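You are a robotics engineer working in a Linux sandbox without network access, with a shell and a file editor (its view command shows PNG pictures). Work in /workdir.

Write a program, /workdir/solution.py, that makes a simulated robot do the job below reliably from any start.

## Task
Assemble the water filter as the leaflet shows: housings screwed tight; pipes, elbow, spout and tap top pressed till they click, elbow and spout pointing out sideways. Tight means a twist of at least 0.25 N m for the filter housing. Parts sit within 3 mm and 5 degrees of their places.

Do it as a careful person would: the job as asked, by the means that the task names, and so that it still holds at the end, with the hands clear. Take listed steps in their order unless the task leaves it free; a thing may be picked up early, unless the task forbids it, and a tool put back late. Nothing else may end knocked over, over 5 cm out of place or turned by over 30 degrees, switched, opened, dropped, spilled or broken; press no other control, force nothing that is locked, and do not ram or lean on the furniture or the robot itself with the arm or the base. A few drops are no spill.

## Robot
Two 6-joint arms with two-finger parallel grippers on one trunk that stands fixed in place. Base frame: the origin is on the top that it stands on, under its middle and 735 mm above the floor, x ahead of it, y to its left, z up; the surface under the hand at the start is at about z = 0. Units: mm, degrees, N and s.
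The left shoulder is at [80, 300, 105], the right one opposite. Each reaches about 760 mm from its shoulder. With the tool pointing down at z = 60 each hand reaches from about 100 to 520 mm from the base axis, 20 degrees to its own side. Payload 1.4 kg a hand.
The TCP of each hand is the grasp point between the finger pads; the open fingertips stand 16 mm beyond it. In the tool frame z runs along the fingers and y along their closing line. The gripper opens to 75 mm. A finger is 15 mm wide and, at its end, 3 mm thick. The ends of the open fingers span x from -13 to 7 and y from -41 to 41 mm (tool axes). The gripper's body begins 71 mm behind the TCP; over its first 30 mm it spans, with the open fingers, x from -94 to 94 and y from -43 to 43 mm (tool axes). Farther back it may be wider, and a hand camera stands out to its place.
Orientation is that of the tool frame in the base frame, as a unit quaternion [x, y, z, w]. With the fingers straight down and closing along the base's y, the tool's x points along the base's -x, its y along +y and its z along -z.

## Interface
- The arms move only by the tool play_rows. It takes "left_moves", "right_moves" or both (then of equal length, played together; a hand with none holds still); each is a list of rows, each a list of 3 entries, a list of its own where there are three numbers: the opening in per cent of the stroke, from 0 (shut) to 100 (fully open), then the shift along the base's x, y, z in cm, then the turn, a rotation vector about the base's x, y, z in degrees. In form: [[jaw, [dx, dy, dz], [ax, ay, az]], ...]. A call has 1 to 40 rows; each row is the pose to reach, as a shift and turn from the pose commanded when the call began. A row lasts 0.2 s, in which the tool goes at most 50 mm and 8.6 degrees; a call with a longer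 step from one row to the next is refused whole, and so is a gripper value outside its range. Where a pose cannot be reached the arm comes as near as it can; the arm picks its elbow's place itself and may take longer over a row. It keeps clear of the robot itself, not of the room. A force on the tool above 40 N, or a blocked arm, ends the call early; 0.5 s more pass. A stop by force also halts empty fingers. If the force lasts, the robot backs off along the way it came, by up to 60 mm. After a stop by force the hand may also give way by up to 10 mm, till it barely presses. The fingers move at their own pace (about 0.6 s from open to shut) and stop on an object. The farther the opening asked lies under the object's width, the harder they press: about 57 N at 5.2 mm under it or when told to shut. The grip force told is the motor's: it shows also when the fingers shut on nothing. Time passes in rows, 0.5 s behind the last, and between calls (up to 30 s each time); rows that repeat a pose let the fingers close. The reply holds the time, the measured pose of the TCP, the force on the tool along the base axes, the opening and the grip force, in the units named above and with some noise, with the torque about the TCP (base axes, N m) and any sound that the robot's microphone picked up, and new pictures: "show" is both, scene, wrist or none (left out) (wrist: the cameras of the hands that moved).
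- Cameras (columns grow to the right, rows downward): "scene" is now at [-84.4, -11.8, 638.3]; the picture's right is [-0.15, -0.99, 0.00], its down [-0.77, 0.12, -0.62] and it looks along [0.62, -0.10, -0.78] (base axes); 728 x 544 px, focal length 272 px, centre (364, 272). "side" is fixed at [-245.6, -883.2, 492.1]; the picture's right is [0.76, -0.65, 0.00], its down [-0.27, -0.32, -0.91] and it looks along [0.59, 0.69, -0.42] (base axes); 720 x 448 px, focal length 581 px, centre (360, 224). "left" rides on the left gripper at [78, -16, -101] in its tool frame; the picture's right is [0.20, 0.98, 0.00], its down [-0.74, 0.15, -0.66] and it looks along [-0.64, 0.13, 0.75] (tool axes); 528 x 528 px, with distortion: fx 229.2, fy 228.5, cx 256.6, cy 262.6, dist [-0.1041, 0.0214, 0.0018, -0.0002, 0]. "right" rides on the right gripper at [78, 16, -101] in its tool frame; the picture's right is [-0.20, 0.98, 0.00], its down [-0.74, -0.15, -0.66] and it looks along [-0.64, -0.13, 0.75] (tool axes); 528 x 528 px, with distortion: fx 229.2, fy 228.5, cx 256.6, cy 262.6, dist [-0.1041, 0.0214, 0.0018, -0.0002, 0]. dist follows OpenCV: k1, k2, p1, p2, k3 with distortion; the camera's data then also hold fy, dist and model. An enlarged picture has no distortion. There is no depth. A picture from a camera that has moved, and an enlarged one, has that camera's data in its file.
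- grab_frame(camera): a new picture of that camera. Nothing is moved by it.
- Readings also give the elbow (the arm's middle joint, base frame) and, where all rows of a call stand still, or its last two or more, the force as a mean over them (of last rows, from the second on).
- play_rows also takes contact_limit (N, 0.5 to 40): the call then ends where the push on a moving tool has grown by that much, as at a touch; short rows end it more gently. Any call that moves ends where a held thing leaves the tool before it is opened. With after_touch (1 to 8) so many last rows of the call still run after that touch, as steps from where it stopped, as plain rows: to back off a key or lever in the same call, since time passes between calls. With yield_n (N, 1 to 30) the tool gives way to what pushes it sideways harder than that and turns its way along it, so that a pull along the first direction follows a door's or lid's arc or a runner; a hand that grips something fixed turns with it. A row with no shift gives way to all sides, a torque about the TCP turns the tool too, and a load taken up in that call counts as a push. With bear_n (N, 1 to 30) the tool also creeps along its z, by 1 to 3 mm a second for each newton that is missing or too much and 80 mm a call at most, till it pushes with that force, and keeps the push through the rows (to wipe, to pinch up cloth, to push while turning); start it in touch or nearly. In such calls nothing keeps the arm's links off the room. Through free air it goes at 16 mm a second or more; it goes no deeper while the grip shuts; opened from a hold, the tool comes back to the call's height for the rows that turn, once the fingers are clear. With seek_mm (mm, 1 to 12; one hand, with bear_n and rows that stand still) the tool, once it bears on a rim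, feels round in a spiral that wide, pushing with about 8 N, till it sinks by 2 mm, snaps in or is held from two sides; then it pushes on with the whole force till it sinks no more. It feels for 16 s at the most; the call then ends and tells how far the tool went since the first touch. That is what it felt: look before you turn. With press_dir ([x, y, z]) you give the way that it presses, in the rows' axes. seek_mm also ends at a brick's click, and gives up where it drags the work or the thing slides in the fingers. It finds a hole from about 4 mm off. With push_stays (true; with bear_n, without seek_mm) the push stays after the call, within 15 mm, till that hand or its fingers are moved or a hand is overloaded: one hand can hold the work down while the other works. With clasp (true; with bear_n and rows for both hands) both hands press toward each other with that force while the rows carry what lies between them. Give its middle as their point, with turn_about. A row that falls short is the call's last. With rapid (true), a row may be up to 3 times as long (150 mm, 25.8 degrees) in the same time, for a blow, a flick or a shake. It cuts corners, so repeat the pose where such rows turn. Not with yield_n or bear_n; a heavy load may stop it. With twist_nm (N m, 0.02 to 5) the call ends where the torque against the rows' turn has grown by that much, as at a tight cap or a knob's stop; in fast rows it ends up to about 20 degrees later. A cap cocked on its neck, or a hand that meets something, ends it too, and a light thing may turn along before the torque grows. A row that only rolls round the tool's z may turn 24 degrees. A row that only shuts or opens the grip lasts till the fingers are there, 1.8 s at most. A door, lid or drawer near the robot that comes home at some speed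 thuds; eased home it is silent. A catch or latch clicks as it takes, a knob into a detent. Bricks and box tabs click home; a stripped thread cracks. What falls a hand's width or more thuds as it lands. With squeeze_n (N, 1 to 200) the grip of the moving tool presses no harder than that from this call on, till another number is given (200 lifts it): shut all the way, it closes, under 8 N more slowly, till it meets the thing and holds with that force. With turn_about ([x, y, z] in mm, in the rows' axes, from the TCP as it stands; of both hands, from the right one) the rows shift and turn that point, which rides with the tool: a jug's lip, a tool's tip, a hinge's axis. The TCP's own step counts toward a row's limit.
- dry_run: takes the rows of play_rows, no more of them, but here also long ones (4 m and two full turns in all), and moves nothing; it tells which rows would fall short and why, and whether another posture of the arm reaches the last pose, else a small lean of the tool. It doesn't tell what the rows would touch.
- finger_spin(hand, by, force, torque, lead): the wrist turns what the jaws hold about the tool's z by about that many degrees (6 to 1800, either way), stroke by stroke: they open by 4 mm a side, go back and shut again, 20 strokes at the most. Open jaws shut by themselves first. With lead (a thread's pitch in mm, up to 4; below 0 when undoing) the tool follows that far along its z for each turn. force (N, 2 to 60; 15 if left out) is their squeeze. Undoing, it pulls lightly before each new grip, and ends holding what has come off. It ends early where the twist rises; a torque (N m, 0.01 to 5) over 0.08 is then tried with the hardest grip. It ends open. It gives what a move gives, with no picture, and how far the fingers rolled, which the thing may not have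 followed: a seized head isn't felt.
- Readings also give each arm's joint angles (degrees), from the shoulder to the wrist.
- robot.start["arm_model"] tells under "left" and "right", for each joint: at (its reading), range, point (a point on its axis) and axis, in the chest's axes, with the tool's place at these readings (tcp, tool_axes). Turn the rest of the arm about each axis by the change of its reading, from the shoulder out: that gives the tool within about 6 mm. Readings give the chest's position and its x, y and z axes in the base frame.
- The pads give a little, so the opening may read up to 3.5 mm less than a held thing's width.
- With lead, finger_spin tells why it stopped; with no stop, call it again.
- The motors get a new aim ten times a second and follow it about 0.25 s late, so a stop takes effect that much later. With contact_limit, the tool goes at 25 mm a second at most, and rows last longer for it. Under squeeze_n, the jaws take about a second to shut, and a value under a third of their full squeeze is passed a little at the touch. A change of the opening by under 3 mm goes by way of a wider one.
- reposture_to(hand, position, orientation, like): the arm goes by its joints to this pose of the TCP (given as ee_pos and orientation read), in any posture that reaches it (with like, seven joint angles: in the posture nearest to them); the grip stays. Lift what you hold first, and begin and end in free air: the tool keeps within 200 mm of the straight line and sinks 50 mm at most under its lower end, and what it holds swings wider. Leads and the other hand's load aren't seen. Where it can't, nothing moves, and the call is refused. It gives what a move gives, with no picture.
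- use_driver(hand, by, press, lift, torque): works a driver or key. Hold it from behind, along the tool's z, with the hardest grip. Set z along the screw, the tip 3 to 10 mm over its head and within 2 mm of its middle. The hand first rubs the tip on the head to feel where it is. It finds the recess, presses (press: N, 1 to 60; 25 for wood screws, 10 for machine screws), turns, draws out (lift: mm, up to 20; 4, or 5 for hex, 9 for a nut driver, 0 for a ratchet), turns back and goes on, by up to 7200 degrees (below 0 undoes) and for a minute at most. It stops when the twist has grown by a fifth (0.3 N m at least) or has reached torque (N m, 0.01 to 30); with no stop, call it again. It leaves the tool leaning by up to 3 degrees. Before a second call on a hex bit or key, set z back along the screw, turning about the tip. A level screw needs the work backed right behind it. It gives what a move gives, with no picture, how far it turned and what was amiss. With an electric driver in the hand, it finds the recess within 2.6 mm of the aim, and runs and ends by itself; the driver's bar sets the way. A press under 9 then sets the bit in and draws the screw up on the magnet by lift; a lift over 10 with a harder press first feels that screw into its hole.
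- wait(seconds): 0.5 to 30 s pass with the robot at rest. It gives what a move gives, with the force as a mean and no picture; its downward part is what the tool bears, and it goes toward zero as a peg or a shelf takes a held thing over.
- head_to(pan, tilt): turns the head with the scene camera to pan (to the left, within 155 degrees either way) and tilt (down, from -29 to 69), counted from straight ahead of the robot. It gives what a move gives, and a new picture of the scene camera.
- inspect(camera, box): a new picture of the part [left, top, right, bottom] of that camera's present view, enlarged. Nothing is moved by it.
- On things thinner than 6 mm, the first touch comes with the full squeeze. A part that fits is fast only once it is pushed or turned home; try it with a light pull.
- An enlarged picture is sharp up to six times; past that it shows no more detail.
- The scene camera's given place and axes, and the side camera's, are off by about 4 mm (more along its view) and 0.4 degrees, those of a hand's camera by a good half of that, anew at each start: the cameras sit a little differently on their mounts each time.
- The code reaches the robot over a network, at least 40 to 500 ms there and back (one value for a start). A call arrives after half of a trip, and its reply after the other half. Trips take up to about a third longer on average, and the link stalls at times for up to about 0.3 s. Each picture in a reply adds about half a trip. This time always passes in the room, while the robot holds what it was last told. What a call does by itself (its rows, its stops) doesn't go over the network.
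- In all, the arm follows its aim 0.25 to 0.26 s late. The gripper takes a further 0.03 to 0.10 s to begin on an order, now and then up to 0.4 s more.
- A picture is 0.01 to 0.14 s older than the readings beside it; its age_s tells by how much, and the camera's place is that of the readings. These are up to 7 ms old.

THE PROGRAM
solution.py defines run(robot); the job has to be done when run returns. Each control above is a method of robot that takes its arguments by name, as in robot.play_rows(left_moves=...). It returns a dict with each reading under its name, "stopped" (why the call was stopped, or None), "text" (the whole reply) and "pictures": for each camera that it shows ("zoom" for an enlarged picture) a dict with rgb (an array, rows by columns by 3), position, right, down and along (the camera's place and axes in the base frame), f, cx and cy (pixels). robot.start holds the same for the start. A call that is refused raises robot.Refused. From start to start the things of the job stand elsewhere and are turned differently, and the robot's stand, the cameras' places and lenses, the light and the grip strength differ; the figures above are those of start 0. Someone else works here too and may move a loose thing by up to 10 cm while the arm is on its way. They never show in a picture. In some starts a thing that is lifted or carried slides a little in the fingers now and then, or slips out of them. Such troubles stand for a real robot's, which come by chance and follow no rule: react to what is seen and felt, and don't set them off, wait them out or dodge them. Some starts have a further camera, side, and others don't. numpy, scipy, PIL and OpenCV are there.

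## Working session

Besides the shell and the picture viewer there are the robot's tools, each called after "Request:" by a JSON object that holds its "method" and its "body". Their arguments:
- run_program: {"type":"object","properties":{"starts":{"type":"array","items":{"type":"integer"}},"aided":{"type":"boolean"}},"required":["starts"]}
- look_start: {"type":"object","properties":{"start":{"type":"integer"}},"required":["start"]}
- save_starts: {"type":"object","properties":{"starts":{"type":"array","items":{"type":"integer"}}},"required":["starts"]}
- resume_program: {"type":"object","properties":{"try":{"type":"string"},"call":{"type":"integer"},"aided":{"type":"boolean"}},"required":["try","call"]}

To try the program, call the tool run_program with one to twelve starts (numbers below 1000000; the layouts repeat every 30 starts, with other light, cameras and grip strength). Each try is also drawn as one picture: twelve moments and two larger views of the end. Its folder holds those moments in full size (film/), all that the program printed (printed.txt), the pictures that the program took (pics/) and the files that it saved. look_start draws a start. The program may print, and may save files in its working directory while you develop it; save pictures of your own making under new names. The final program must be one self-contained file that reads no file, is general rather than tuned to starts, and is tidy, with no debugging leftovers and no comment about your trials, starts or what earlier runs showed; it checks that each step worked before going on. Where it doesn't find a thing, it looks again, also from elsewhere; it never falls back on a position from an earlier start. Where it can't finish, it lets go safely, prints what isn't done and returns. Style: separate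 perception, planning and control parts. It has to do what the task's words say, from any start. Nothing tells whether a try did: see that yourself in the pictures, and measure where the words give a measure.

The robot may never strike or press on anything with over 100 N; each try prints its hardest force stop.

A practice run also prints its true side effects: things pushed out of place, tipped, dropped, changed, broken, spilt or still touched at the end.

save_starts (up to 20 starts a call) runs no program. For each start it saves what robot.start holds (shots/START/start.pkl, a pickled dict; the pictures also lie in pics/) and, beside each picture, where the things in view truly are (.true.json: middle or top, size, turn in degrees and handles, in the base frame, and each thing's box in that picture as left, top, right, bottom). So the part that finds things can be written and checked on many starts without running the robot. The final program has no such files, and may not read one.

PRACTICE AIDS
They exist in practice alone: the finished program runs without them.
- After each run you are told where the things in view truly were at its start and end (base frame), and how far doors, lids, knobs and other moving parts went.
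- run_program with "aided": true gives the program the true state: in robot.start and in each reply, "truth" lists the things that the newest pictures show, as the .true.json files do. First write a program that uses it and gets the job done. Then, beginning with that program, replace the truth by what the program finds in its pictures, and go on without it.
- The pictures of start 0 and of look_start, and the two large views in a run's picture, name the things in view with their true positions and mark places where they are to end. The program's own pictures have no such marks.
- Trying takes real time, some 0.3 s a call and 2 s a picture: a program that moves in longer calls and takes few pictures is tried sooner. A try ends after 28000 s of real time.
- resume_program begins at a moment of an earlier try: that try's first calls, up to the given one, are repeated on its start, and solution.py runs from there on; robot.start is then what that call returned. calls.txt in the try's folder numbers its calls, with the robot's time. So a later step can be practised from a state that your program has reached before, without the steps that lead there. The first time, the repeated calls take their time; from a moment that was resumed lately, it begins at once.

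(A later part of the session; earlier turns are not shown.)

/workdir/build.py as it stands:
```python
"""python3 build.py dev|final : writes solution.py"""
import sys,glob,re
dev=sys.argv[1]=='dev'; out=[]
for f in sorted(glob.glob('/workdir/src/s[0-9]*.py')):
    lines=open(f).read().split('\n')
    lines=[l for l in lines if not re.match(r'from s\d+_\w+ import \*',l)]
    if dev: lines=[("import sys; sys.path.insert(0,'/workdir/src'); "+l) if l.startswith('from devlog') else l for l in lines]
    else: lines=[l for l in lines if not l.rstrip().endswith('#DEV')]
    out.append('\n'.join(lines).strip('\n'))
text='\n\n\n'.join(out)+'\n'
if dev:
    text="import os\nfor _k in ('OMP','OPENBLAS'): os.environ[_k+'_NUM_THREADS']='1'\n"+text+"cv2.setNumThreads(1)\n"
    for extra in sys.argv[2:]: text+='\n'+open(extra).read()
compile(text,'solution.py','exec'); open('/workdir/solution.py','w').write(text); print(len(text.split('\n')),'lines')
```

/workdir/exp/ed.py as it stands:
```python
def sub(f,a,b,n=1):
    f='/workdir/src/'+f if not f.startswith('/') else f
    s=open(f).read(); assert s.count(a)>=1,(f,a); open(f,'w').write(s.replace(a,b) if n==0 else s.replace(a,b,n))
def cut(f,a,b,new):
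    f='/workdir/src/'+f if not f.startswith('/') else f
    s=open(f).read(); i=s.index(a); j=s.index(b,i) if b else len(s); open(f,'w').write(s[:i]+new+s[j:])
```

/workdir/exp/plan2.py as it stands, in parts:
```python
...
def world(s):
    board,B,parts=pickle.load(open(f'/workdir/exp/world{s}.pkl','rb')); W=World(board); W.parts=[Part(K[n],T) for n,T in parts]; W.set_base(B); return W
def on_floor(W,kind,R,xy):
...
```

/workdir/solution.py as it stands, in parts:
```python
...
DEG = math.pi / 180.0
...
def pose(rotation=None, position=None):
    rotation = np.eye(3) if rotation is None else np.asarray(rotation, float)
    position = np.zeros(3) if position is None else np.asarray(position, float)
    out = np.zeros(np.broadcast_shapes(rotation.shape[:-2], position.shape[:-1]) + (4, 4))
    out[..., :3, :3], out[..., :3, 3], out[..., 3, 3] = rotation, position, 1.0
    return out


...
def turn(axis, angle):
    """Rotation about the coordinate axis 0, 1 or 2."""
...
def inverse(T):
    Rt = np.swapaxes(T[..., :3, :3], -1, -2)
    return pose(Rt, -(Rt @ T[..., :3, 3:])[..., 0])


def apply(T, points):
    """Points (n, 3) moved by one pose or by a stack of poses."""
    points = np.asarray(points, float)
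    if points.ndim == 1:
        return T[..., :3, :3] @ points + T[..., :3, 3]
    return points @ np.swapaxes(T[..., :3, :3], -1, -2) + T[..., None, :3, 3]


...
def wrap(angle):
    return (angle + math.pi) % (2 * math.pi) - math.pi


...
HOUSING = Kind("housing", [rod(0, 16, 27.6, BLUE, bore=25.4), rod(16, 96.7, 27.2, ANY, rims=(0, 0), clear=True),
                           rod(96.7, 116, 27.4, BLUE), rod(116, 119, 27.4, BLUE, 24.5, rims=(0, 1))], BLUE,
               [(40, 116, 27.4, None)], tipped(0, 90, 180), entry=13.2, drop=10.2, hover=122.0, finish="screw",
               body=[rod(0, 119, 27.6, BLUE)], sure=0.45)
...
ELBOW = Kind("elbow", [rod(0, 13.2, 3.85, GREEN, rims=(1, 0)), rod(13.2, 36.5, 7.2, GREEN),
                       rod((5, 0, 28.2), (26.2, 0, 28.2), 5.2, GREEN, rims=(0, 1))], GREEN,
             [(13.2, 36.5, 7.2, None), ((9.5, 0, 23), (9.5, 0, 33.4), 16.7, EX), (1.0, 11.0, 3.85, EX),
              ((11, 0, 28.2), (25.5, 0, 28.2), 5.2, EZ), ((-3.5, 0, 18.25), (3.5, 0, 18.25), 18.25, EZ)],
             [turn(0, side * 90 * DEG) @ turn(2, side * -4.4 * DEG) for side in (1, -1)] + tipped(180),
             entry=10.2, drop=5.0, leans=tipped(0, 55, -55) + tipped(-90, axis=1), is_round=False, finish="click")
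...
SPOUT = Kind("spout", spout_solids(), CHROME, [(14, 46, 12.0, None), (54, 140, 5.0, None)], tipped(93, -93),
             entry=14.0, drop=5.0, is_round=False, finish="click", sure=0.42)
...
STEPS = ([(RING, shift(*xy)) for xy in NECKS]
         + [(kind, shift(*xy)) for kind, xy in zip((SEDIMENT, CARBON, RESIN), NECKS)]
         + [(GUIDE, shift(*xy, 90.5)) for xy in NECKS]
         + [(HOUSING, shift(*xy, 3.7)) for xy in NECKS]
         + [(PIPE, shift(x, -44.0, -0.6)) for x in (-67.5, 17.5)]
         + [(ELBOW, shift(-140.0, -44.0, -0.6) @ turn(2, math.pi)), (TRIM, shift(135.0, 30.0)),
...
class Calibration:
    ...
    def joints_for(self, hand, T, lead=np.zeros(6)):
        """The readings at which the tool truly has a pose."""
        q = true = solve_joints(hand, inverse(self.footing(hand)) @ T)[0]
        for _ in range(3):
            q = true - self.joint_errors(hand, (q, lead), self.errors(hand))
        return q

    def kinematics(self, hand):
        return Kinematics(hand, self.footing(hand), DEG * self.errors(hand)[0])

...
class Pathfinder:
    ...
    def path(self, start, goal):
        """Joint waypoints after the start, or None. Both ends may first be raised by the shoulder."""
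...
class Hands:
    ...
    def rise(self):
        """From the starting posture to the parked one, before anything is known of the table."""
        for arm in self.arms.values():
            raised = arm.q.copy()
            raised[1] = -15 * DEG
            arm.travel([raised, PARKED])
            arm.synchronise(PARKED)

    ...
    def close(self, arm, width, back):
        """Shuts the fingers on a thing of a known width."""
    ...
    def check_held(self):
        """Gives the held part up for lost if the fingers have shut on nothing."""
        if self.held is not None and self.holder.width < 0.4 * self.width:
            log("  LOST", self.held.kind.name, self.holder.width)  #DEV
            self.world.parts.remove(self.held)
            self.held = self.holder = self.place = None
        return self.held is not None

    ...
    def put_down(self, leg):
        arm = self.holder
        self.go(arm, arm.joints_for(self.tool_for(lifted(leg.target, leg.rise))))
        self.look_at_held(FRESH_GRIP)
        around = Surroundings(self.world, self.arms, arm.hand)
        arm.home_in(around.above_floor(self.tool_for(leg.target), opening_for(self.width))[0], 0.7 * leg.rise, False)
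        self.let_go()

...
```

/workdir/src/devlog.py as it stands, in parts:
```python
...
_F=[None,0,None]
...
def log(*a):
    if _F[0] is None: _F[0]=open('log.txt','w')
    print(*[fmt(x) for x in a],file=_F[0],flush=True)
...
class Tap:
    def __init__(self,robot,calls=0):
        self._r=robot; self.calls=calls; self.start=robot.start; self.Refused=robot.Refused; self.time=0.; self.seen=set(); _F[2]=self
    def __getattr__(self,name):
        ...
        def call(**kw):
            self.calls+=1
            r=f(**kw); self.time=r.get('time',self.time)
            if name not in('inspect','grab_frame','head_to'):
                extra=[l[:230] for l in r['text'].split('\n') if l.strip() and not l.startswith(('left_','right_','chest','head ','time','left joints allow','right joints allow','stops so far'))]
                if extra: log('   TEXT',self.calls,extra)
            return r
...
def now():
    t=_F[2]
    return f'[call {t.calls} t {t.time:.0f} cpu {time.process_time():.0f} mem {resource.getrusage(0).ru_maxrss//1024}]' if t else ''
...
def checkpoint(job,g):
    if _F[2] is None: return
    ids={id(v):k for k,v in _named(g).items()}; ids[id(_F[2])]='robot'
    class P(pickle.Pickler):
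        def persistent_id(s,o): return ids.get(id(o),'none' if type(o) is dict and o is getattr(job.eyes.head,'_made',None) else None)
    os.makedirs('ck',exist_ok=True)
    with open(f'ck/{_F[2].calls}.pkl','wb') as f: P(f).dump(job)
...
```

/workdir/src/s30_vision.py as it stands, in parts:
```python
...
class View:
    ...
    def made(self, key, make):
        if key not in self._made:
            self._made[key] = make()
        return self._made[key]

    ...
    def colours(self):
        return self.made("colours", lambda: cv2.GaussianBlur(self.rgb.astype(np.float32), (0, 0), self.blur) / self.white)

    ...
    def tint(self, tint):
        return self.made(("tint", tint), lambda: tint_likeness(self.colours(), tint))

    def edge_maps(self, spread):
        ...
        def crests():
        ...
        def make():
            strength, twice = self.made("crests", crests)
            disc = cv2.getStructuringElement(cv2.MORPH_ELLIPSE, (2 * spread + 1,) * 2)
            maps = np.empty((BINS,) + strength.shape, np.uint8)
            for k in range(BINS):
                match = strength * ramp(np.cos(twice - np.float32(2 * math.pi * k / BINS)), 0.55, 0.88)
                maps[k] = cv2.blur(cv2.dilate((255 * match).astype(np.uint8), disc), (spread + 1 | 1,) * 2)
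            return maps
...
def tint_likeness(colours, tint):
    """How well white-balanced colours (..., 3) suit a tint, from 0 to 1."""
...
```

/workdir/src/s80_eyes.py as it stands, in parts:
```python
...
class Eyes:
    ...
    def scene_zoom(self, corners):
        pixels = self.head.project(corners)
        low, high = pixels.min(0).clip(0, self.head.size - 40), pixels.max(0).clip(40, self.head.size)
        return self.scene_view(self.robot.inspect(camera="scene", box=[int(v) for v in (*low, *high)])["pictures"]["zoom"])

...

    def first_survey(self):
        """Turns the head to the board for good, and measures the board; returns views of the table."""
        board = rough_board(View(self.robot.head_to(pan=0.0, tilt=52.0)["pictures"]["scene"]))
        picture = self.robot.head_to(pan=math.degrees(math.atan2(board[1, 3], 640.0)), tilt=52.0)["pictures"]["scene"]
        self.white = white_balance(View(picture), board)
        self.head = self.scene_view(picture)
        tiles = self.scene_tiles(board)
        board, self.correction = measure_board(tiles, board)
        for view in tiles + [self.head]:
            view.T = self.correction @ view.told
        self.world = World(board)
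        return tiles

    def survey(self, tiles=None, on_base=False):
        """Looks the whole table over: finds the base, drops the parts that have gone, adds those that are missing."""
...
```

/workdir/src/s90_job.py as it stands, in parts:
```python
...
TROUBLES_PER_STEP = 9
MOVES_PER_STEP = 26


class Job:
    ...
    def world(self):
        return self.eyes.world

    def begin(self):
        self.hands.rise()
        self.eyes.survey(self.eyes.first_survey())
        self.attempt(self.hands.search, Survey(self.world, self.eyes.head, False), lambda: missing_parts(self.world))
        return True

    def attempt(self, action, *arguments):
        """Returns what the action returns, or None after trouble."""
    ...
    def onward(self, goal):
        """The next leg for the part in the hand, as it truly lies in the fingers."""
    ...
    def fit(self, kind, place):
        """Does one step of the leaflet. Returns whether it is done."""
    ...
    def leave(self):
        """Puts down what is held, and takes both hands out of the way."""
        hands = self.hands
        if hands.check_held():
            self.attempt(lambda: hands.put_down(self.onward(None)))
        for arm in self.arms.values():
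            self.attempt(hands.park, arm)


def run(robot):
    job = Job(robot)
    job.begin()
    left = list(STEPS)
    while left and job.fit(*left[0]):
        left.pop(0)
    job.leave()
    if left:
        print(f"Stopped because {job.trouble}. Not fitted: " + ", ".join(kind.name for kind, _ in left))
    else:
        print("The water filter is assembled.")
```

```bash
cd /workdir; export OMP_NUM_THREADS=1; cat > /tmp/e.py <<'EOF'
import sys; sys.path.insert(0,'/workdir/exp')
from ed import *
sub('s30_vision.py','''        return self.made(("tint", tint), lambda: tint_likeness(self.colours(), tint))''','''        return tint_likeness(self.colours(), tint)''')
sub('s30_vision.py','''            strength, twice = self.made("crests", crests)''','''            strength, twice = crests()''')
sub('s80_eyes.py','def first_survey(self):','def first_survey(self, tilt):')
sub('s80_eyes.py','tilt=52.0)','tilt=tilt)',0)
sub('s90_job.py','''    def begin(self):
        self.hands.rise()
        self.eyes.survey(self.eyes.first_survey())
''','''    def begin(self, head_tilt):
        self.hands.rise()
        self.eyes.survey(self.eyes.first_survey(head_tilt))
''')
sub('s90_job.py','''        if hands.check_held():
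            self.attempt(lambda: hands.put_down(self.onward(None)))
        for arm''','''        for _ in range(3):
            if hands.check_held():
                self.attempt(lambda: hands.put_down(self.onward(None)))
        if hands.held is not None:
            self.attempt(hands.let_go)
        for arm''')
cut('s90_job.py','def run(robot):','    if left:\n','''def run(robot):
    job, left = Job(robot), list(STEPS)
    if any(job.attempt(job.begin, tilt) for tilt in HEAD_TILTS):
        while left and job.fit(*left[0]):
            left.pop(0)
        job.leave()
''')
sub('s90_job.py','MOVES_PER_STEP = 26\n','MOVES_PER_STEP = 26\nHEAD_TILTS = (52.0, 45.0, 59.0)\n')
sub('devlog.py',"self.seen=set(); _F[2]=self","self.deadline=1e9; self.truth=None; _F[2]=self")
sub('devlog.py',"""            self.calls+=1
            r=f(**kw); self.time=r.get('time',self.time)
""","""            if self.time>self.deadline and name=='inspect': raise TimeoutError()
            self.calls+=1
            r=f(**kw); self.time=r.get('time',self.time); self.truth=r.get('truth')
""")
EOF
python3 /tmp/e.py
cat > exp/t2.py <<'EOF'
import ctypes, fcntl, random, traceback
ctypes.CDLL('libc.so.6').mallopt(-3, 1 << 20)
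_survey = Eyes.survey
def _locked(self, *a, **k):
    files = [open(f'/tmp/survey{i}.lock', 'w') for i in range(4)]
    for f in files:
        try: fcntl.flock(f, fcntl.LOCK_EX | fcntl.LOCK_NB); break
        except OSError: pass
    else: fcntl.flock(random.choice(files), fcntl.LOCK_EX)
    try: return _survey(self, *a, **k)
    finally: [f.close() for f in files]
Eyes.survey = _locked
def things(tap):
    t = tap.truth
    if t is None: return []
    if isinstance(t, dict): t = t.get('things', None) or sum([v['things'] if isinstance(v, dict) else v for v in t.values() if isinstance(v, (dict, list))], [])
    return [e for e in t if isinstance(e, dict) and 'centre' in e]
def verdict(job, tap):
    seen = {}
    for x in (-130, 0, 135):
        job.eyes.scene_zoom(apply(job.world.base, np.array(list(itertools.product((x - 45, x + 45), (-70, 60), (0, 110))))))
        seen.update({(e['name'], tuple(e['centre'])): e for e in things(tap)})
    base = [e for e in seen.values() if e['name'] == 'filter base']
    if not base: return log('no truth', str(tap.truth)[:300])
    B = pose(position=base[0]['centre']) @ turn(2, base[0]['yaw'] * DEG)
    log('TRUTH base', base[0]['centre'], base[0]['yaw'], base[0]['tilt'], '|', ' | '.join(f"{e['name'].split()[-1][:5]} {apply(inverse(B), np.array(e['centre'])).round().astype(int).tolist()} y{wrap((e['yaw'] - base[0]['yaw']) * DEG) / DEG:.0f} t{e['tilt']}" for e in sorted(seen.values(), key=lambda e: e['name']) if e is not base[0]))
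def run(robot):
    tap = Tap(robot); job = Job(tap); job.begin(52.0)
    steps(job, tap, ORDER)
def steps(job, tap, order):
    failed, t0 = [], tap.time
    for k in order:
        kind, place = STEPS[k]
        log("STEP", k, kind.name, now()); checkpoint(job, globals())
        tap.deadline = min(tap.time + (520 if kind in (HOUSING, ELBOW, SPOUT) or k == 0 else 300), t0 + 2500)
        try: done = job.fit(kind, place)
        except TimeoutError: done = False
        except Exception: done = False; log(traceback.format_exc())
        if not done:
            failed.append(k); log("FAILED", k); tap.deadline = tap.time + 90
            try: job.leave()
            except Exception: log(traceback.format_exc()); break
            if len(failed) > 2 or tap.time > t0 + 2500: break
    tap.deadline = 1e9
    job.leave(); verdict(job, tap)
    log("END", now()); print('failed', failed, 'last', k)
ORDER=range(18)
EOF
python3 build.py dev exp/t2.py; python3 -m pyflakes solution.py 2>/dev/null | head; ls exp
```

```text
3156 lines
__pycache__
basefit.pkl
basefit.py
basefit2.py
basefit3.py
ck.py
dev.py
dims.py
e1.py
e2.py
e3.py
e4.py
ed.py
fix1.py
fix2.py
fix3.py
fix4.py
grip1.py
kin0.py
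kin2.py
kin3.py
kinfit.py
meas.py
partfit.py
plan1.py
plan2.py
plan3.py
plan4.py
plan5.py
probe.py
probe2.py
probe3.py
r1.py
r2.py
rest1.py
st1.py
surv.py
surv2.py
t1.py
t2.py
t3.py
top.py
world0.pkl
world1.pkl
world2.pkl
world3.pkl
world4.pkl
world5.pkl
world6.pkl
world7.pkl
world8.pkl
world9.pkl
```

```bash
cd /workdir; cat > exp/lint.py <<'EOF'
import ast,builtins,sys,re,symtable
src=open('/workdir/solution.py').read(); tree=ast.parse(src)
top=symtable.symtable(src,'s','exec'); defined={s.get_name() for s in top.get_symbols() if s.is_assigned() or s.is_imported() or s.is_namespace()}|set(dir(builtins))
def walk(t):
    for s in t.get_symbols():
        if s.is_global() and s.is_referenced() and s.get_name() not in defined: print('undefined',s.get_name(),t.get_name())
        if t.get_type()=='function' and s.is_local() and not s.is_referenced() and not s.get_name().startswith('_') and s.get_name() not in('self','.0') and not any(s.get_name() in [x.get_name() for x in c.get_symbols()] or c.get_children() for c in t.get_children()): print('unused local',s.get_name(),t.get_name())
    for c in t.get_children(): walk(c)
walk(top)
stores={n.attr for n in ast.walk(tree) if isinstance(n,ast.Attribute) and isinstance(n.ctx,ast.Store)}|{n.name for n in ast.walk(tree) if isinstance(n,(ast.FunctionDef,ast.ClassDef))}
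loads={n.attr for n in ast.walk(tree) if isinstance(n,ast.Attribute) and isinstance(n.ctx,ast.Load)}|{n.id for n in ast.walk(tree) if isinstance(n,ast.Name) and isinstance(n.ctx,ast.Load)}
print('never used',sorted(x for x in (stores|{s.get_name() for s in top.get_symbols()})-loads if not x.startswith('__')))
import numpy as np,cv2,math,itertools,functools,contextlib,copy
from scipy.spatial.transform import Rotation
known=set().union(*[dir(x) for x in (np,np.ndarray,np.linalg,np.random,np.random.Generator,cv2,math,itertools,functools,contextlib,copy,re,Rotation,list,dict,set,str,np.minimum)])
print('unknown attrs',sorted({n.attr for n in ast.walk(tree) if isinstance(n,ast.Attribute)}-stores-known))
print('long lines',sum(len(l)>130 for l in src.split('\n')))
EOF
python3 exp/lint.py
```

```text
unused local key genexpr
unused local key lambda
unused local axis tipped
unused local back hand_spheres
unused local front hand_spheres
unused local frames arm_points
unused local f arm_solid
unused local opening finger_screens
unused local front finger_screens
unused local rear finger_screens
unused local name release
unused local without standing
unused local kind loose
unused local T lambda
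unused local T lambda
unused local halves find_base
unused local point best_views
unused local reach best_views
unused local ground candidates
unused local screens candidates
unused local world missing_parts
unused local tools check
unused local arms __init__
unused local ignoring __init__
unused local slack __init__
unused local station add_stops
unused local socket add_stops
unused local leaving add_stops
unused local way add_stops
unused local longest runs
unused local twice runs
unused local end genexpr
unused local screens viewpoints
unused local screens best_eye
unused local eye best_eye
unused local board scene_tiles
unused local tile scene_tiles
unused local tool place
unused local fitted sight_held
unused local calibration calibrate
unused local target choose
unused local column choose
never used ['IN_RADIANS', 'deadline', 'restore', 'run']
unknown attrs ['CDLL', 'LOCK_EX', 'LOCK_NB', 'Refused', 'STEP', 'environ', 'equations', 'flock', 'format_exc', 'grab_frame', 'head_to', 'inspect', 'mallopt', 'play_rows', 'reposture_to', 'time', 'truth', 'vertices']
long lines 29
```

Request:
{"method": "run_program", "body": {"starts": [0,1,2,3,4,5,6,7,8,9,15,17], "aided": true}}

```text
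start 0: the program ran to its end; ended at 2215 s after 1142 calls; force stops 0; side effects: none; picture: runs/015_start0/film.png
truly, at the start (base frame, mm): filter base middle [315.0, -148.0, 41.0], turned 166.0 degrees; red seal ring middle [270.0, -323.0, 23.0], turned -90.0 degrees; white sediment cartridge middle [452.0, 213.0, 62.0], turned 124.0 degrees; grey top guide middle [196.0, 301.0, 11.0], turned -64.0 degrees; red seal ring middle [270.0, -408.0, 23.0], turned -90.0 degrees; black carbon cartridge middle [175.0, 109.0, 50.0], turned -141.0 degrees; grey top guide middle [228.0, 382.0, 12.0], turned -88.0 degrees; red seal ring middle [270.0, -493.0, 23.0], turned -90.0 degrees; orange resin cartridge middle [164.0, 183.0, 18.0], turned -91.0 degrees; grey top guide middle [412.0, 109.0, 24.0], turned -165.0 degrees; chrome trim ring middle [311.0, -578.0, 6.0], turned -103.0 degrees; filter housing middle [310.0, 79.0, 72.0], turned -174.0 degrees; filter housing middle [176.0, 16.0, 60.0], turned 172.0 degrees; filter housing middle [412.0, 396.0, 60.0], turned 68.0 degrees; blue link pipe middle [175.0, -310.0, 18.0], turned -145.0 degrees; blue link pipe middle [175.0, -418.0, 18.0], turned 58.0 degrees
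truly, at the end (base frame, mm): filter base middle [311.0, -145.0, 41.0], turned 164.0 degrees; red seal ring middle [409.0, -202.0, 49.0], turned 177.0 degrees; white sediment cartridge middle [408.0, -201.0, 97.0], turned 73.0 degrees; grey top guide middle [245.0, -153.0, 146.0], turned 43.0 degrees; red seal ring middle [328.0, -178.0, 48.0], turned 28.0 degrees; black carbon cartridge middle [327.0, -177.0, 96.0], turned 159.0 degrees; grey top guide middle [326.0, -177.0, 147.0], turned 130.0 degrees; red seal ring middle [247.0, -154.0, 47.0], turned 13.0 degrees; orange resin cartridge middle [246.0, -153.0, 94.0], turned -106.0 degrees; grey top guide middle [406.0, -201.0, 148.0], turned -167.0 degrees; chrome trim ring middle [173.0, -135.0, 49.0], turned 59.0 degrees; filter housing middle [327.0, -178.0, 110.0], turned -108.0 degrees; filter housing middle [245.0, -154.0, 109.0], turned 150.0 degrees; filter housing middle [408.0, -201.0, 111.0], turned -17.0 degrees; blue link pipe middle [306.0, -97.0, 63.0], turned -17.0 degrees; blue link pipe middle [388.0, -121.0, 64.0], turned 164.0 degrees
failed [14] last 17

start 1: the program ran to its end; ended at 2215 s after 1024 calls; force stops 0; side effects: none; picture: runs/015_start1/film.png
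truly, at the start (base frame, mm): filter base middle [350.0, 102.0, 43.0], turned -90.0 degrees; red seal ring middle [270.0, -123.0, 23.0], turned -90.0 degrees; white sediment cartridge middle [231.0, 523.0, 62.0], turned 135.0 degrees; grey top guide middle [222.0, 321.0, 24.0], turned 90.0 degrees; red seal ring middle [270.0, -208.0, 23.0], turned -90.0 degrees; black carbon cartridge middle [524.0, 209.0, 62.0], turned -4.0 degrees; grey top guide middle [176.0, 217.0, 12.0], turned 104.0 degrees; red seal ring middle [270.0, -293.0, 23.0], turned -90.0 degrees; orange resin cartridge middle [196.0, 439.0, 50.0], turned -143.0 degrees; grey top guide middle [397.0, 493.0, 24.0], turned 118.0 degrees; chrome trim ring middle [481.0, 28.0, 18.0], turned 151.0 degrees; filter housing middle [407.0, 591.0, 60.0], turned 45.0 degrees; filter housing middle [505.0, 515.0, 72.0], turned -100.0 degrees; filter housing middle [513.0, 278.0, 72.0], turned -77.0 degrees; blue link pipe middle [191.0, 171.0, 18.0], turned -131.0 degrees; blue link pipe middle [332.0, -150.0, 24.0], turned 17.0 degrees
truly, at the end (base frame, mm): filter base middle [349.0, 102.0, 43.0], turned -90.0 degrees; red seal ring middle [377.0, 212.0, 49.0], turned 179.0 degrees; white sediment cartridge middle [376.0, 211.0, 97.0], turned 120.0 degrees; grey top guide middle [376.0, 212.0, 149.0], turned 30.0 degrees; red seal ring middle [375.0, 127.0, 49.0], turned 32.0 degrees; black carbon cartridge middle [376.0, 127.0, 97.0], turned -123.0 degrees; grey top guide middle [375.0, 42.0, 149.0], turned -94.0 degrees; red seal ring middle [375.0, 42.0, 49.0], turned -48.0 degrees; orange resin cartridge middle [376.0, 42.0, 97.0], turned -176.0 degrees; chrome trim ring middle [377.0, -34.0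, 53.0], turned 179.0 degrees; filter housing middle [377.0, 212.0, 111.0], turned -66.0 degrees; filter housing middle [375.0, 42.0, 111.0], turned -139.0 degrees; filter housing middle [376.0, 127.0, 111.0], turned -74.0 degrees; blue link pipe middle [305.0, 170.0, 65.0], turned 89.0 degrees; blue link pipe middle [332.0, -150.0, 24.0], turned 17.0 degrees; green inlet elbow middle [306.0, 252.0, 66.0], turned -94.0 degrees
failed [13] last 17

start 2: the program ran to its end; ended at 1813 s after 953 calls; force stops 0; side effects: none; picture: runs/015_start2/film.png
truly, at the start (base frame, mm): filter base middle [350.0, 102.0, 43.0], turned -90.0 degrees; red seal ring middle [270.0, -123.0, 23.0], turned -90.0 degrees; white sediment cartridge middle [541.0, 506.0, 62.0], turned -109.0 degrees; grey top guide middle [338.0, 464.0, 24.0], turned 71.0 degrees; red seal ring middle [270.0, -208.0, 23.0], turned -90.0 degrees; black carbon cartridge middle [228.0, 129.0, 62.0], turned -123.0 degrees; grey top guide middle [226.0, 213.0, 24.0], turned -158.0 degrees; red seal ring middle [270.0, -293.0, 23.0], turned -90.0 degrees; orange resin cartridge middle [152.0, 415.0, 18.0], turned 90.0 degrees; grey top guide middle [443.0, 593.0, 12.0], turned -28.0 degrees; chrome trim ring middle [464.0, -305.0, 18.0], turned -170.0 degrees; filter housing middle [188.0, 339.0, 60.0], turned -23.0 degrees; filter housing middle [537.0, 195.0, 72.0], turned 128.0 degrees; filter housing middle [535.0, 423.0, 72.0], turned -173.0 degrees; blue link pipe middle [188.0, -150.0, 18.0], turned 125.0 degrees; blue link pipe middle [434.0, -239.0, 30.0], turned 7.0 degrees
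truly, at the end (base frame, mm): filter base middle [350.0, 102.0, 43.0], turned -90.0 degrees; red seal ring middle [377.0, 213.0, 49.0], turned -59.0 degrees; white sediment cartridge middle [377.0, 212.0, 97.0], turned 177.0 degrees; grey top guide middle [377.0, 212.0, 149.0], turned 9.0 degrees; red seal ring middle [377.0, 129.0, 49.0], turned -89.0 degrees; black carbon cartridge middle [378.0, 127.0, 97.0], turned -151.0 degrees; grey top guide middle [378.0, 127.0, 149.0], turned -166.0 degrees; red seal ring middle [376.0, 42.0, 49.0], turned -136.0 degrees; orange resin cartridge middle [377.0, 42.0, 97.0], turned 46.0 degrees; grey top guide middle [376.0, 42.0, 149.0], turned -110.0 degrees; chrome trim ring middle [380.0, -33.0, 53.0], turned -3.0 degrees; filter housing middle [377.0, 42.0, 111.0], turned 77.0 degrees; filter housing middle [377.0, 212.0, 111.0], turned 96.0 degrees; filter housing middle [377.0, 127.0, 111.0], turned 177.0 degrees; blue link pipe middle [306.0, 170.0, 65.0], turned 89.0 degrees; blue link pipe middle [306.0, 85.0, 65.0], turned -92.0 degrees
failed [] last 17

start 3: the program ran to its end; ended at 1895 s after 820 calls; force stops 0; side effects: none; picture: runs/015_start3/film.png
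truly, at the start (base frame, mm): filter base middle [310.0, -137.0, 41.0], turned 1.0 degrees; red seal ring middle [270.0, -423.0, 23.0], turned -90.0 degrees; white sediment cartridge middle [160.0, 201.0, 18.0], turned 90.0 degrees; grey top guide middle [325.0, 35.0, 24.0], turned -100.0 degrees; red seal ring middle [270.0, -508.0, 23.0], turned -90.0 degrees; black carbon cartridge middle [528.0, -136.0, 62.0], turned 138.0 degrees; grey top guide middle [196.0, 107.0, 12.0], turned -89.0 degrees; red seal ring middle [270.0, -593.0, 23.0], turned -90.0 degrees; orange resin cartridge middle [399.0, -9.0, 62.0], turned 124.0 degrees; grey top guide middle [544.0, -46.0, 24.0], turned -46.0 degrees; chrome trim ring middle [387.0, -416.0, 18.0], turned -109.0 degrees; filter housing middle [525.0, 115.0, 72.0], turned -33.0 degrees; filter housing middle [178.0, 9.0, 60.0], turned 113.0 degrees; filter housing middle [400.0, 295.0, 60.0], turned -78.0 degrees; blue link pipe middle [376.0, -491.0, 30.0], turned 107.0 degrees; blue link pipe middle [189.0, -308.0, 18.0], turned 136.0 degrees
truly, at the end (base frame, mm): filter base middle [298.0, -137.0, 41.0], turned 1.0 degrees; red seal ring middle [187.0, -112.0, 46.0], turned -44.0 degrees; white sediment cartridge middle [187.0, -112.0, 94.0], turned -104.0 degrees; grey top guide middle [186.0, -112.0, 145.0], turned -100.0 degrees; red seal ring middle [272.0, -110.0, 47.0], turned -43.0 degrees; black carbon cartridge middle [272.0, -110.0, 95.0], turned 114.0 degrees; grey top guide middle [272.0, -109.0, 146.0], turned -155.0 degrees; red seal ring middle [358.0, -108.0, 49.0], turned 46.0 degrees; orange resin cartridge middle [357.0, -109.0, 96.0], turned 97.0 degrees; chrome trim ring middle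 [432.0, -104.0, 53.0], turned -137.0 degrees; filter housing middle [272.0, -110.0, 109.0], turned 8.0 degrees; filter housing middle [187.0, -112.0, 108.0], turned 124.0 degrees; filter housing middle [357.0, -108.0, 110.0], turned -72.0 degrees; blue link pipe middle [232.0, -182.0, 62.0], turned -179.0 degrees; blue link pipe middle [317.0, -180.0, 63.0], turned -179.0 degrees; green inlet elbow middle [492.0, -658.0, 14.0], turned -64.0 degrees
failed [14] last 17

start 4: the program ran to its end; ended at 2526 s after 1157 calls; force stops 0; side effects: none; picture: runs/015_start4/film.png
truly, at the start (base frame, mm): filter base middle [350.0, -98.0, 43.0], turned -90.0 degrees; red seal ring middle [270.0, -323.0, 23.0], turned -90.0 degrees; white sediment cartridge middle [191.0, 316.0, 50.0], turned 174.0 degrees; grey top guide middle [329.0, 369.0, 11.0], turned 21.0 degrees; red seal ring middle [270.0, -408.0, 23.0], turned -90.0 degrees; black carbon cartridge middle [470.0, -172.0, 62.0], turned -138.0 degrees; grey top guide middle [167.0, 94.0, 12.0], turned 3.0 degrees; red seal ring middle [270.0, -499.0, 37.0], turned -91.0 degrees; orange resin cartridge middle [151.0, 171.0, 18.0], turned -88.0 degrees; grey top guide middle [254.0, 325.0, 23.0], turned -126.0 degrees; chrome trim ring middle [371.0, -554.0, 16.0], turned 102.0 degrees; filter housing middle [504.0, 271.0, 72.0], turned -167.0 degrees; filter housing middle [512.0, 22.0, 72.0], turned 51.0 degrees; filter housing middle [436.0, 169.0, 72.0], turned -54.0 degrees; blue link pipe middle [494.0, -524.0, 30.0], turned -72.0 degrees; blue link pipe middle [267.0, -588.0, 18.0], turned 170.0 degrees
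truly, at the end (base frame, mm): filter base middle [350.0, -97.0, 43.0], turned -90.0 degrees; red seal ring middle [376.0, -72.0, 49.0], turned -30.0 degrees; white sediment cartridge middle [377.0, 12.0, 97.0], turned -172.0 degrees; grey top guide middle [377.0, -72.0, 149.0], turned -107.0 degrees; red seal ring middle [377.0, 12.0, 49.0], turned -45.0 degrees; black carbon cartridge middle [377.0, -73.0, 97.0], turned -106.0 degrees; grey top guide middle [377.0, -158.0, 149.0], turned 50.0 degrees; red seal ring middle [378.0, -158.0, 50.0], turned -91.0 degrees; orange resin cartridge middle [377.0, -158.0, 97.0], turned 51.0 degrees; grey top guide middle [377.0, 12.0, 149.0], turned 126.0 degrees; chrome trim ring middle [181.0, 36.0, 6.0], turned -133.0 degrees; filter housing middle [377.0, -72.0, 111.0], turned 139.0 degrees; filter housing middle [377.0, -157.0, 111.0], turned 31.0 degrees; filter housing middle [377.0, 13.0, 111.0], turned -91.0 degrees; blue link pipe middle [306.0, -115.0, 65.0], turned 90.0 degrees; blue link pipe middle [306.0, -30.0, 65.0], turned -89.0 degrees
failed [15, 16, 17] last 17

start 5: the program ran to its end; ended at 1894 s after 946 calls; force stops 0; side effects: none; picture: runs/015_start5/film.png
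truly, at the start (base frame, mm): filter base middle [350.0, 202.0, 43.0], turned -90.0 degrees; red seal ring middle [270.0, -23.0, 23.0], turned -90.0 degrees; white sediment cartridge middle [502.0, 588.0, 62.0], turned -48.0 degrees; grey top guide middle [214.0, 663.0, 12.0], turned 91.0 degrees; red seal ring middle [270.0, -108.0, 23.0], turned -90.0 degrees; black carbon cartridge middle [358.0, 674.0, 50.0], turned -24.0 degrees; grey top guide middle [505.0, 479.0, 24.0], turned -40.0 degrees; red seal ring middle [270.0, -193.0, 23.0], turned -90.0 degrees; orange resin cartridge middle [383.0, 547.0, 62.0], turned 93.0 degrees; grey top guide middle [187.0, 298.0, 12.0], turned -92.0 degrees; chrome trim ring middle [380.0, -284.0, 6.0], turned 45.0 degrees; filter housing middle [473.0, 314.0, 72.0], turned -59.0 degrees; filter housing middle [140.0, 561.0, 28.0], turned 92.0 degrees; filter housing middle [431.0, 632.0, 72.0], turned -94.0 degrees; blue link pipe middle [460.0, 85.0, 30.0], turned -14.0 degrees; blue link pipe middle [174.0, 45.0, 18.0], turned 105.0 degrees
truly, at the end (base frame, mm): filter base middle [352.0, 203.0, 43.0], turned -89.0 degrees; red seal ring middle [378.0, 312.0, 49.0], turned -86.0 degrees; white sediment cartridge middle [378.0, 313.0, 97.0], turned -151.0 degrees; grey top guide middle [378.0, 313.0, 149.0], turned -30.0 degrees; red seal ring middle [379.0, 228.0, 49.0], turned -46.0 degrees; black carbon cartridge middle [379.0, 228.0, 97.0], turned -128.0 degrees; grey top guide middle [379.0, 228.0, 149.0], turned -74.0 degrees; red seal ring middle [380.0, 143.0, 50.0], turned 166.0 degrees; orange resin cartridge middle [381.0, 143.0, 97.0], turned 4.0 degrees; grey top guide middle [187.0, 298.0, 12.0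], turned -92.0 degrees; chrome trim ring middle [383.0, 68.0, 53.0], turned 120.0 degrees; filter housing middle [378.0, 313.0, 111.0], turned -178.0 degrees; filter housing middle [140.0, 561.0, 28.0], turned 92.0 degrees; filter housing middle [379.0, 228.0, 111.0], turned -111.0 degrees; blue link pipe middle [309.0, 185.0, 65.0], turned -89.0 degrees; blue link pipe middle [308.0, 270.0, 65.0], turned 89.0 degrees
failed [8, 11] last 17

start 6: the program ran to its end; ended at 2602 s after 1448 calls; force stops 0; side effects: none; picture: runs/015_start6/film.png
truly, at the start (base frame, mm): filter base middle [265.0, -55.0, 41.0], turned 166.0 degrees; red seal ring middle [220.0, -273.0, 23.0], turned -90.0 degrees; white sediment cartridge middle [136.0, 204.0, 50.0], turned -120.0 degrees; grey top guide middle [328.0, 293.0, 24.0], turned -139.0 degrees; red seal ring middle [220.0, -358.0, 23.0], turned -90.0 degrees; black carbon cartridge middle [479.0, 264.0, 62.0], turned 99.0 degrees; grey top guide middle [251.0, 138.0, 24.0], turned -158.0 degrees; red seal ring middle [220.0, -443.0, 23.0], turned -90.0 degrees; orange resin cartridge middle [352.0, 89.0, 62.0], turned 155.0 degrees; grey top guide middle [129.0, 362.0, 12.0], turned -78.0 degrees; chrome trim ring middle [395.0, -383.0, 18.0], turned -90.0 degrees; filter housing middle [378.0, 461.0, 28.0], turned 180.0 degrees; filter housing middle [208.0, 481.0, 28.0], turned 1.0 degrees; filter housing middle [356.0, 190.0, 72.0], turned -7.0 degrees; blue link pipe middle [305.0, -283.0, 30.0], turned -90.0 degrees; blue link pipe middle [323.0, -442.0, 30.0], turned -66.0 degrees
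truly, at the end (base frame, mm): filter base middle [265.0, -35.0, 41.0], turned 157.0 degrees; red seal ring middle [354.0, -102.0, 49.0], turned -39.0 degrees; white sediment cartridge middle [354.0, -103.0, 97.0], turned -172.0 degrees; grey top guide middle [353.0, -103.0, 148.0], turned 146.0 degrees; red seal ring middle [277.0, -69.0, 48.0], turned 157.0 degrees; black carbon cartridge middle [276.0, -70.0, 96.0], turned 33.0 degrees; grey top guide middle [197.0, -37.0, 146.0], turned -135.0 degrees; red seal ring middle [198.0, -37.0, 47.0], turned -128.0 degrees; orange resin cartridge middle [198.0, -37.0, 94.0], turned 65.0 degrees; grey top guide middle [129.0, 362.0, 12.0], turned -78.0 degrees; chrome trim ring middle [402.0, -374.0, 18.0], turned 128.0 degrees; filter housing middle [198.0, -37.0, 109.0], turned -36.0 degrees; filter housing middle [276.0, -70.0, 110.0], turned -38.0 degrees; filter housing middle [354.0, -102.0, 111.0], turned -83.0 degrees; blue link pipe middle [343.0, -21.0, 64.0], turned 156.0 degrees; blue link pipe middle [265.0, 12.0, 63.0], turned -23.0 degrees
failed [7, 14, 15] last 15

start 7: the program ran to its end; ended at 2130 s after 1247 calls; force stops 0; side effects: none; picture: runs/015_start7/film.png
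truly, at the start (base frame, mm): filter base middle [276.0, 14.0, 40.0], turned 2.0 degrees; red seal ring middle [270.0, -123.0, 23.0], turned -90.0 degrees; white sediment cartridge middle [151.0, 129.0, 18.0], turned -87.0 degrees; grey top guide middle [194.0, 358.0, 12.0], turned -119.0 degrees; red seal ring middle [270.0, -208.0, 23.0], turned -90.0 degrees; black carbon cartridge middle [289.0, 127.0, 62.0], turned -55.0 degrees; grey top guide middle [416.0, 388.0, 24.0], turned 60.0 degrees; red seal ring middle [270.0, -293.0, 23.0], turned -90.0 degrees; orange resin cartridge middle [514.0, 507.0, 62.0], turned -2.0 degrees; grey top guide middle [542.0, 383.0, 24.0], turned 26.0 degrees; chrome trim ring middle [150.0, -362.0, 6.0], turned 24.0 degrees; filter housing middle [411.0, 541.0, 72.0], turned 14.0 degrees; filter housing middle [425.0, 311.0, 72.0], turned 168.0 degrees; filter housing middle [285.0, 586.0, 60.0], turned -55.0 degrees; blue link pipe middle [427.0, -318.0, 30.0], turned 170.0 degrees; blue link pipe middle [498.0, -109.0, 30.0], turned 80.0 degrees
truly, at the end (base frame, mm): filter base middle [266.0, 13.0, 40.0], turned 1.0 degrees; red seal ring middle [156.0, 39.0, 45.0], turned -89.0 degrees; white sediment cartridge middle [155.0, 39.0, 93.0], turned -65.0 degrees; grey top guide middle [239.0, 39.0, 146.0], turned 90.0 degrees; red seal ring middle [326.0, 41.0, 48.0], turned 136.0 degrees; black carbon cartridge middle [240.0, 40.0, 94.0], turned -55.0 degrees; grey top guide middle [154.0, 39.0, 144.0], turned -28.0 degrees; red seal ring middle [240.0, 40.0, 47.0], turned 31.0 degrees; orange resin cartridge middle [325.0, 41.0, 96.0], turned 164.0 degrees; grey top guide middle [325.0, 41.0, 147.0], turned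 -38.0 degrees; chrome trim ring middle [150.0, -362.0, 6.0], turned 24.0 degrees; filter housing middle [325.0, 41.0, 110.0], turned -109.0 degrees; filter housing middle [155.0, 38.0, 107.0], turned 117.0 degrees; filter housing middle [240.0, 40.0, 109.0], turned -176.0 degrees; blue link pipe middle [199.0, -32.0, 61.0], turned -180.0 degrees; blue link pipe middle [284.0, -30.0, 63.0], turned -178.0 degrees
failed [15] last 17

start 8: the program ran to its end; ended at 2002 s after 934 calls; force stops 0; side effects: none; picture: runs/015_start8/film.png
truly, at the start (base frame, mm): filter base middle [350.0, 2.0, 43.0], turned -90.0 degrees; red seal ring middle [270.0, -223.0, 23.0], turned -90.0 degrees; white sediment cartridge middle [252.0, 423.0, 62.0], turned 150.0 degrees; grey top guide middle [418.0, 472.0, 12.0], turned -35.0 degrees; red seal ring middle [270.0, -308.0, 23.0], turned -90.0 degrees; black carbon cartridge middle [477.0, 56.0, 62.0], turned -91.0 degrees; grey top guide middle [536.0, 374.0, 24.0], turned 32.0 degrees; red seal ring middle [270.0, -393.0, 23.0], turned -90.0 degrees; orange resin cartridge middle [224.0, 251.0, 62.0], turned 149.0 degrees; grey top guide middle [512.0, 471.0, 16.0], turned -1.0 degrees; chrome trim ring middle [163.0, -174.0, 6.0], turned 2.0 degrees; filter housing middle [346.0, 342.0, 72.0], turned -121.0 degrees; filter housing middle [514.0, 282.0, 72.0], turned -118.0 degrees; filter housing middle [483.0, 153.0, 72.0], turned 179.0 degrees; blue link pipe middle [197.0, -413.0, 18.0], turned -62.0 degrees; blue link pipe middle [477.0, -67.0, 30.0], turned 11.0 degrees
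truly, at the end (base frame, mm): filter base middle [349.0, 2.0, 43.0], turned -90.0 degrees; red seal ring middle [377.0, 113.0, 49.0], turned -45.0 degrees; white sediment cartridge middle [376.0, 112.0, 97.0], turned 90.0 degrees; grey top guide middle [376.0, 112.0, 149.0], turned -139.0 degrees; red seal ring middle [375.0, 27.0, 49.0], turned -120.0 degrees; black carbon cartridge middle [376.0, 27.0, 97.0], turned -120.0 degrees; grey top guide middle [376.0, 28.0, 149.0], turned -25.0 degrees; red seal ring middle [377.0, -57.0, 49.0], turned 44.0 degrees; orange resin cartridge middle [376.0, -57.0, 97.0], turned 59.0 degrees; grey top guide middle [377.0, -57.0, 149.0], turned -53.0 degrees; chrome trim ring middle [379.0, -133.0, 53.0], turned -44.0 degrees; filter housing middle [377.0, 112.0, 111.0], turned -144.0 degrees; filter housing middle [376.0, -58.0, 111.0], turned -141.0 degrees; filter housing middle [376.0, 27.0, 111.0], turned -146.0 degrees; blue link pipe middle [305.0, -15.0, 65.0], turned 90.0 degrees; blue link pipe middle [306.0, 70.0, 65.0], turned 90.0 degrees
failed [] last 17

start 9: the program ran to its end; ended at 1621 s after 625 calls; force stops 0; side effects: none; picture: runs/015_start9/film.png
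truly, at the start (base frame, mm): filter base middle [245.0, -9.0, 40.0], turned -18.0 degrees; red seal ring middle [270.0, -223.0, 23.0], turned -90.0 degrees; white sediment cartridge middle [229.0, 145.0, 62.0], turned 65.0 degrees; grey top guide middle [532.0, 401.0, 24.0], turned 75.0 degrees; red seal ring middle [270.0, -308.0, 23.0], turned -90.0 degrees; black carbon cartridge middle [245.0, 481.0, 50.0], turned 107.0 degrees; grey top guide middle [475.0, 411.0, 24.0], turned -161.0 degrees; red seal ring middle [270.0, -393.0, 23.0], turned -90.0 degrees; orange resin cartridge middle [151.0, 376.0, 18.0], turned 91.0 degrees; grey top guide middle [232.0, 266.0, 24.0], turned -90.0 degrees; chrome trim ring middle [232.0, -461.0, 13.0], turned -73.0 degrees; filter housing middle [529.0, 279.0, 72.0], turned -91.0 degrees; filter housing middle [393.0, 482.0, 60.0], turned -17.0 degrees; filter housing middle [513.0, 167.0, 72.0], turned 179.0 degrees; blue link pipe middle [389.0, -328.0, 30.0], turned -74.0 degrees; blue link pipe middle [419.0, -496.0, 18.0], turned -28.0 degrees
truly, at the end (base frame, mm): filter base middle [232.0, -11.0, 40.0], turned -15.0 degrees; red seal ring middle [215.0, 21.0, 46.0], turned -121.0 degrees; white sediment cartridge middle [131.0, 43.0, 92.0], turned 36.0 degrees; grey top guide middle [293.0, -1.0, 147.0], turned 0.0 degrees; red seal ring middle [132.0, 45.0, 44.0], turned -46.0 degrees; black carbon cartridge middle [213.0, 21.0, 94.0], turned 107.0 degrees; grey top guide middle [211.0, 21.0, 145.0], turned 131.0 degrees; red seal ring middle [296.0, 0.0, 48.0], turned -105.0 degrees; orange resin cartridge middle [295.0, -1.0, 96.0], turned 60.0 degrees; grey top guide middle [131.0, 44.0, 143.0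], turned 165.0 degrees; chrome trim ring middle [369.0, -18.0, 54.0], turned 165.0 degrees; filter housing middle [213.0, 21.0, 108.0], turned 154.0 degrees; filter housing middle [131.0, 44.0, 106.0], turned -109.0 degrees; filter housing middle [295.0, -1.0, 110.0], turned 83.0 degrees; blue link pipe middle [154.0, -36.0, 60.0], turned -17.0 degrees; blue link pipe middle [236.0, -58.0, 62.0], turned -16.0 degrees
failed [] last 17

start 15: the program ran to its end; ended at 2297 s after 1052 calls; force stops 0; side effects: none; picture: runs/015_start15/film.png
truly, at the start (base frame, mm): filter base middle [544.0, 95.0, 43.0], turned 179.0 degrees; red seal ring middle [270.0, -223.0, 23.0], turned -90.0 degrees; white sediment cartridge middle [247.0, 37.0, 62.0], turned 62.0 degrees; grey top guide middle [377.0, 475.0, 12.0], turned 81.0 degrees; red seal ring middle [270.0, -308.0, 23.0], turned -90.0 degrees; black carbon cartridge middle [300.0, 385.0, 62.0], turned -12.0 degrees; red seal ring middle [270.0, -393.0, 23.0], turned -90.0 degrees; orange resin cartridge middle [310.0, 160.0, 62.0], turned 10.0 degrees; grey top guide middle [540.0, 289.0, 24.0], turned -151.0 degrees; chrome trim ring middle [168.0, -269.0, 6.0], turned -168.0 degrees; filter housing middle [219.0, 531.0, 28.0], turned -162.0 degrees; filter housing middle [445.0, 312.0, 72.0], turned -90.0 degrees; filter housing middle [518.0, 221.0, 72.0], turned 3.0 degrees; blue link pipe middle [401.0, -94.0, 30.0], turned -29.0 degrees; blue link pipe middle [328.0, 17.0, 30.0], turned 0.0 degrees; green inlet elbow middle [487.0, -403.0, 19.0], turned -125.0 degrees
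truly, at the end (base frame, mm): filter base middle [544.0, 95.0, 43.0], turned 179.0 degrees; red seal ring middle [653.0, 66.0, 49.0], turned 1.0 degrees; white sediment cartridge middle [653.0, 67.0, 97.0], turned 47.0 degrees; grey top guide middle [569.0, 68.0, 149.0], turned -16.0 degrees; red seal ring middle [570.0, 68.0, 49.0], turned -49.0 degrees; black carbon cartridge middle [569.0, 68.0, 97.0], turned -90.0 degrees; grey top guide middle [483.0, 69.0, 149.0], turned 115.0 degrees; red seal ring middle [483.0, 68.0, 49.0], turned -57.0 degrees; orange resin cartridge middle [484.0, 69.0, 97.0], turned -33.0 degrees; grey top guide middle [540.0, 289.0, 24.0], turned -151.0 degrees; chrome trim ring middle [168.0, -269.0, 6.0], turned -168.0 degrees; filter housing middle [484.0, 68.0, 111.0], turned -31.0 degrees; filter housing middle [654.0, 67.0, 111.0], turned -126.0 degrees; filter housing middle [569.0, 67.0, 111.0], turned -5.0 degrees; blue link pipe middle [527.0, 139.0, 65.0], turned 0.0 degrees; blue link pipe middle [612.0, 138.0, 65.0], turned 0.0 degrees
failed [6, 15] last 17

start 17: the program ran to its end; ended at 2371 s after 1196 calls; force stops 0; side effects: none; picture: runs/015_start17/film.png
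truly, at the start (base frame, mm): filter base middle [263.0, -126.0, 40.0], turned -176.0 degrees; red seal ring middle [270.0, -423.0, 23.0], turned -90.0 degrees; white sediment cartridge middle [198.0, 246.0, 50.0], turned -153.0 degrees; grey top guide middle [380.0, 264.0, 11.0], turned -52.0 degrees; red seal ring middle [270.0, -508.0, 23.0], turned -90.0 degrees; black carbon cartridge middle [409.0, 69.0, 62.0], turned 57.0 degrees; grey top guide middle [508.0, 133.0, 24.0], turned -161.0 degrees; red seal ring middle [270.0, -593.0, 23.0], turned -90.0 degrees; orange resin cartridge middle [184.0, 62.0, 50.0], turned 112.0 degrees; grey top guide middle [170.0, 145.0, 12.0], turned -172.0 degrees; chrome trim ring middle [142.0, -397.0, 6.0], turned 42.0 degrees; filter housing middle [397.0, 176.0, 72.0], turned 17.0 degrees; filter housing middle [541.0, 213.0, 72.0], turned -19.0 degrees; filter housing middle [539.0, 62.0, 72.0], turned -62.0 degrees; blue link pipe middle [417.0, -683.0, 18.0], turned -140.0 degrees; blue link pipe middle [180.0, -256.0, 18.0], turned 104.0 degrees
truly, at the end (base frame, mm): filter base middle [257.0, -122.0, 40.0], turned 179.0 degrees; red seal ring middle [366.0, -150.0, 49.0], turned 179.0 degrees; white sediment cartridge middle [366.0, -150.0, 97.0], turned 161.0 degrees; red seal ring middle [281.0, -149.0, 48.0], turned -151.0 degrees; black carbon cartridge middle [280.0, -149.0, 95.0], turned 103.0 degrees; grey top guide middle [279.0, -149.0, 147.0], turned 101.0 degrees; red seal ring middle [196.0, -148.0, 46.0], turned -1.0 degrees; orange resin cartridge middle [196.0, -148.0, 94.0], turned 140.0 degrees; grey top guide middle [231.0, -119.0, 56.0], turned 176.0 degrees; chrome trim ring middle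 [142.0, -397.0, 6.0], turned 42.0 degrees; filter housing middle [366.0, -150.0, 111.0], turned -66.0 degrees; filter housing middle [196.0, -148.0, 108.0], turned -17.0 degrees; filter housing middle [281.0, -149.0, 110.0], turned -83.0 degrees; blue link pipe middle [175.0, 42.0, 7.0], turned 150.0 degrees; blue link pipe middle [325.0, -78.0, 64.0], turned 179.0 degrees; green inlet elbow middle [406.0, -78.0, 67.0], turned -177.0 degrees
failed [8, 13, 15] last 15
```

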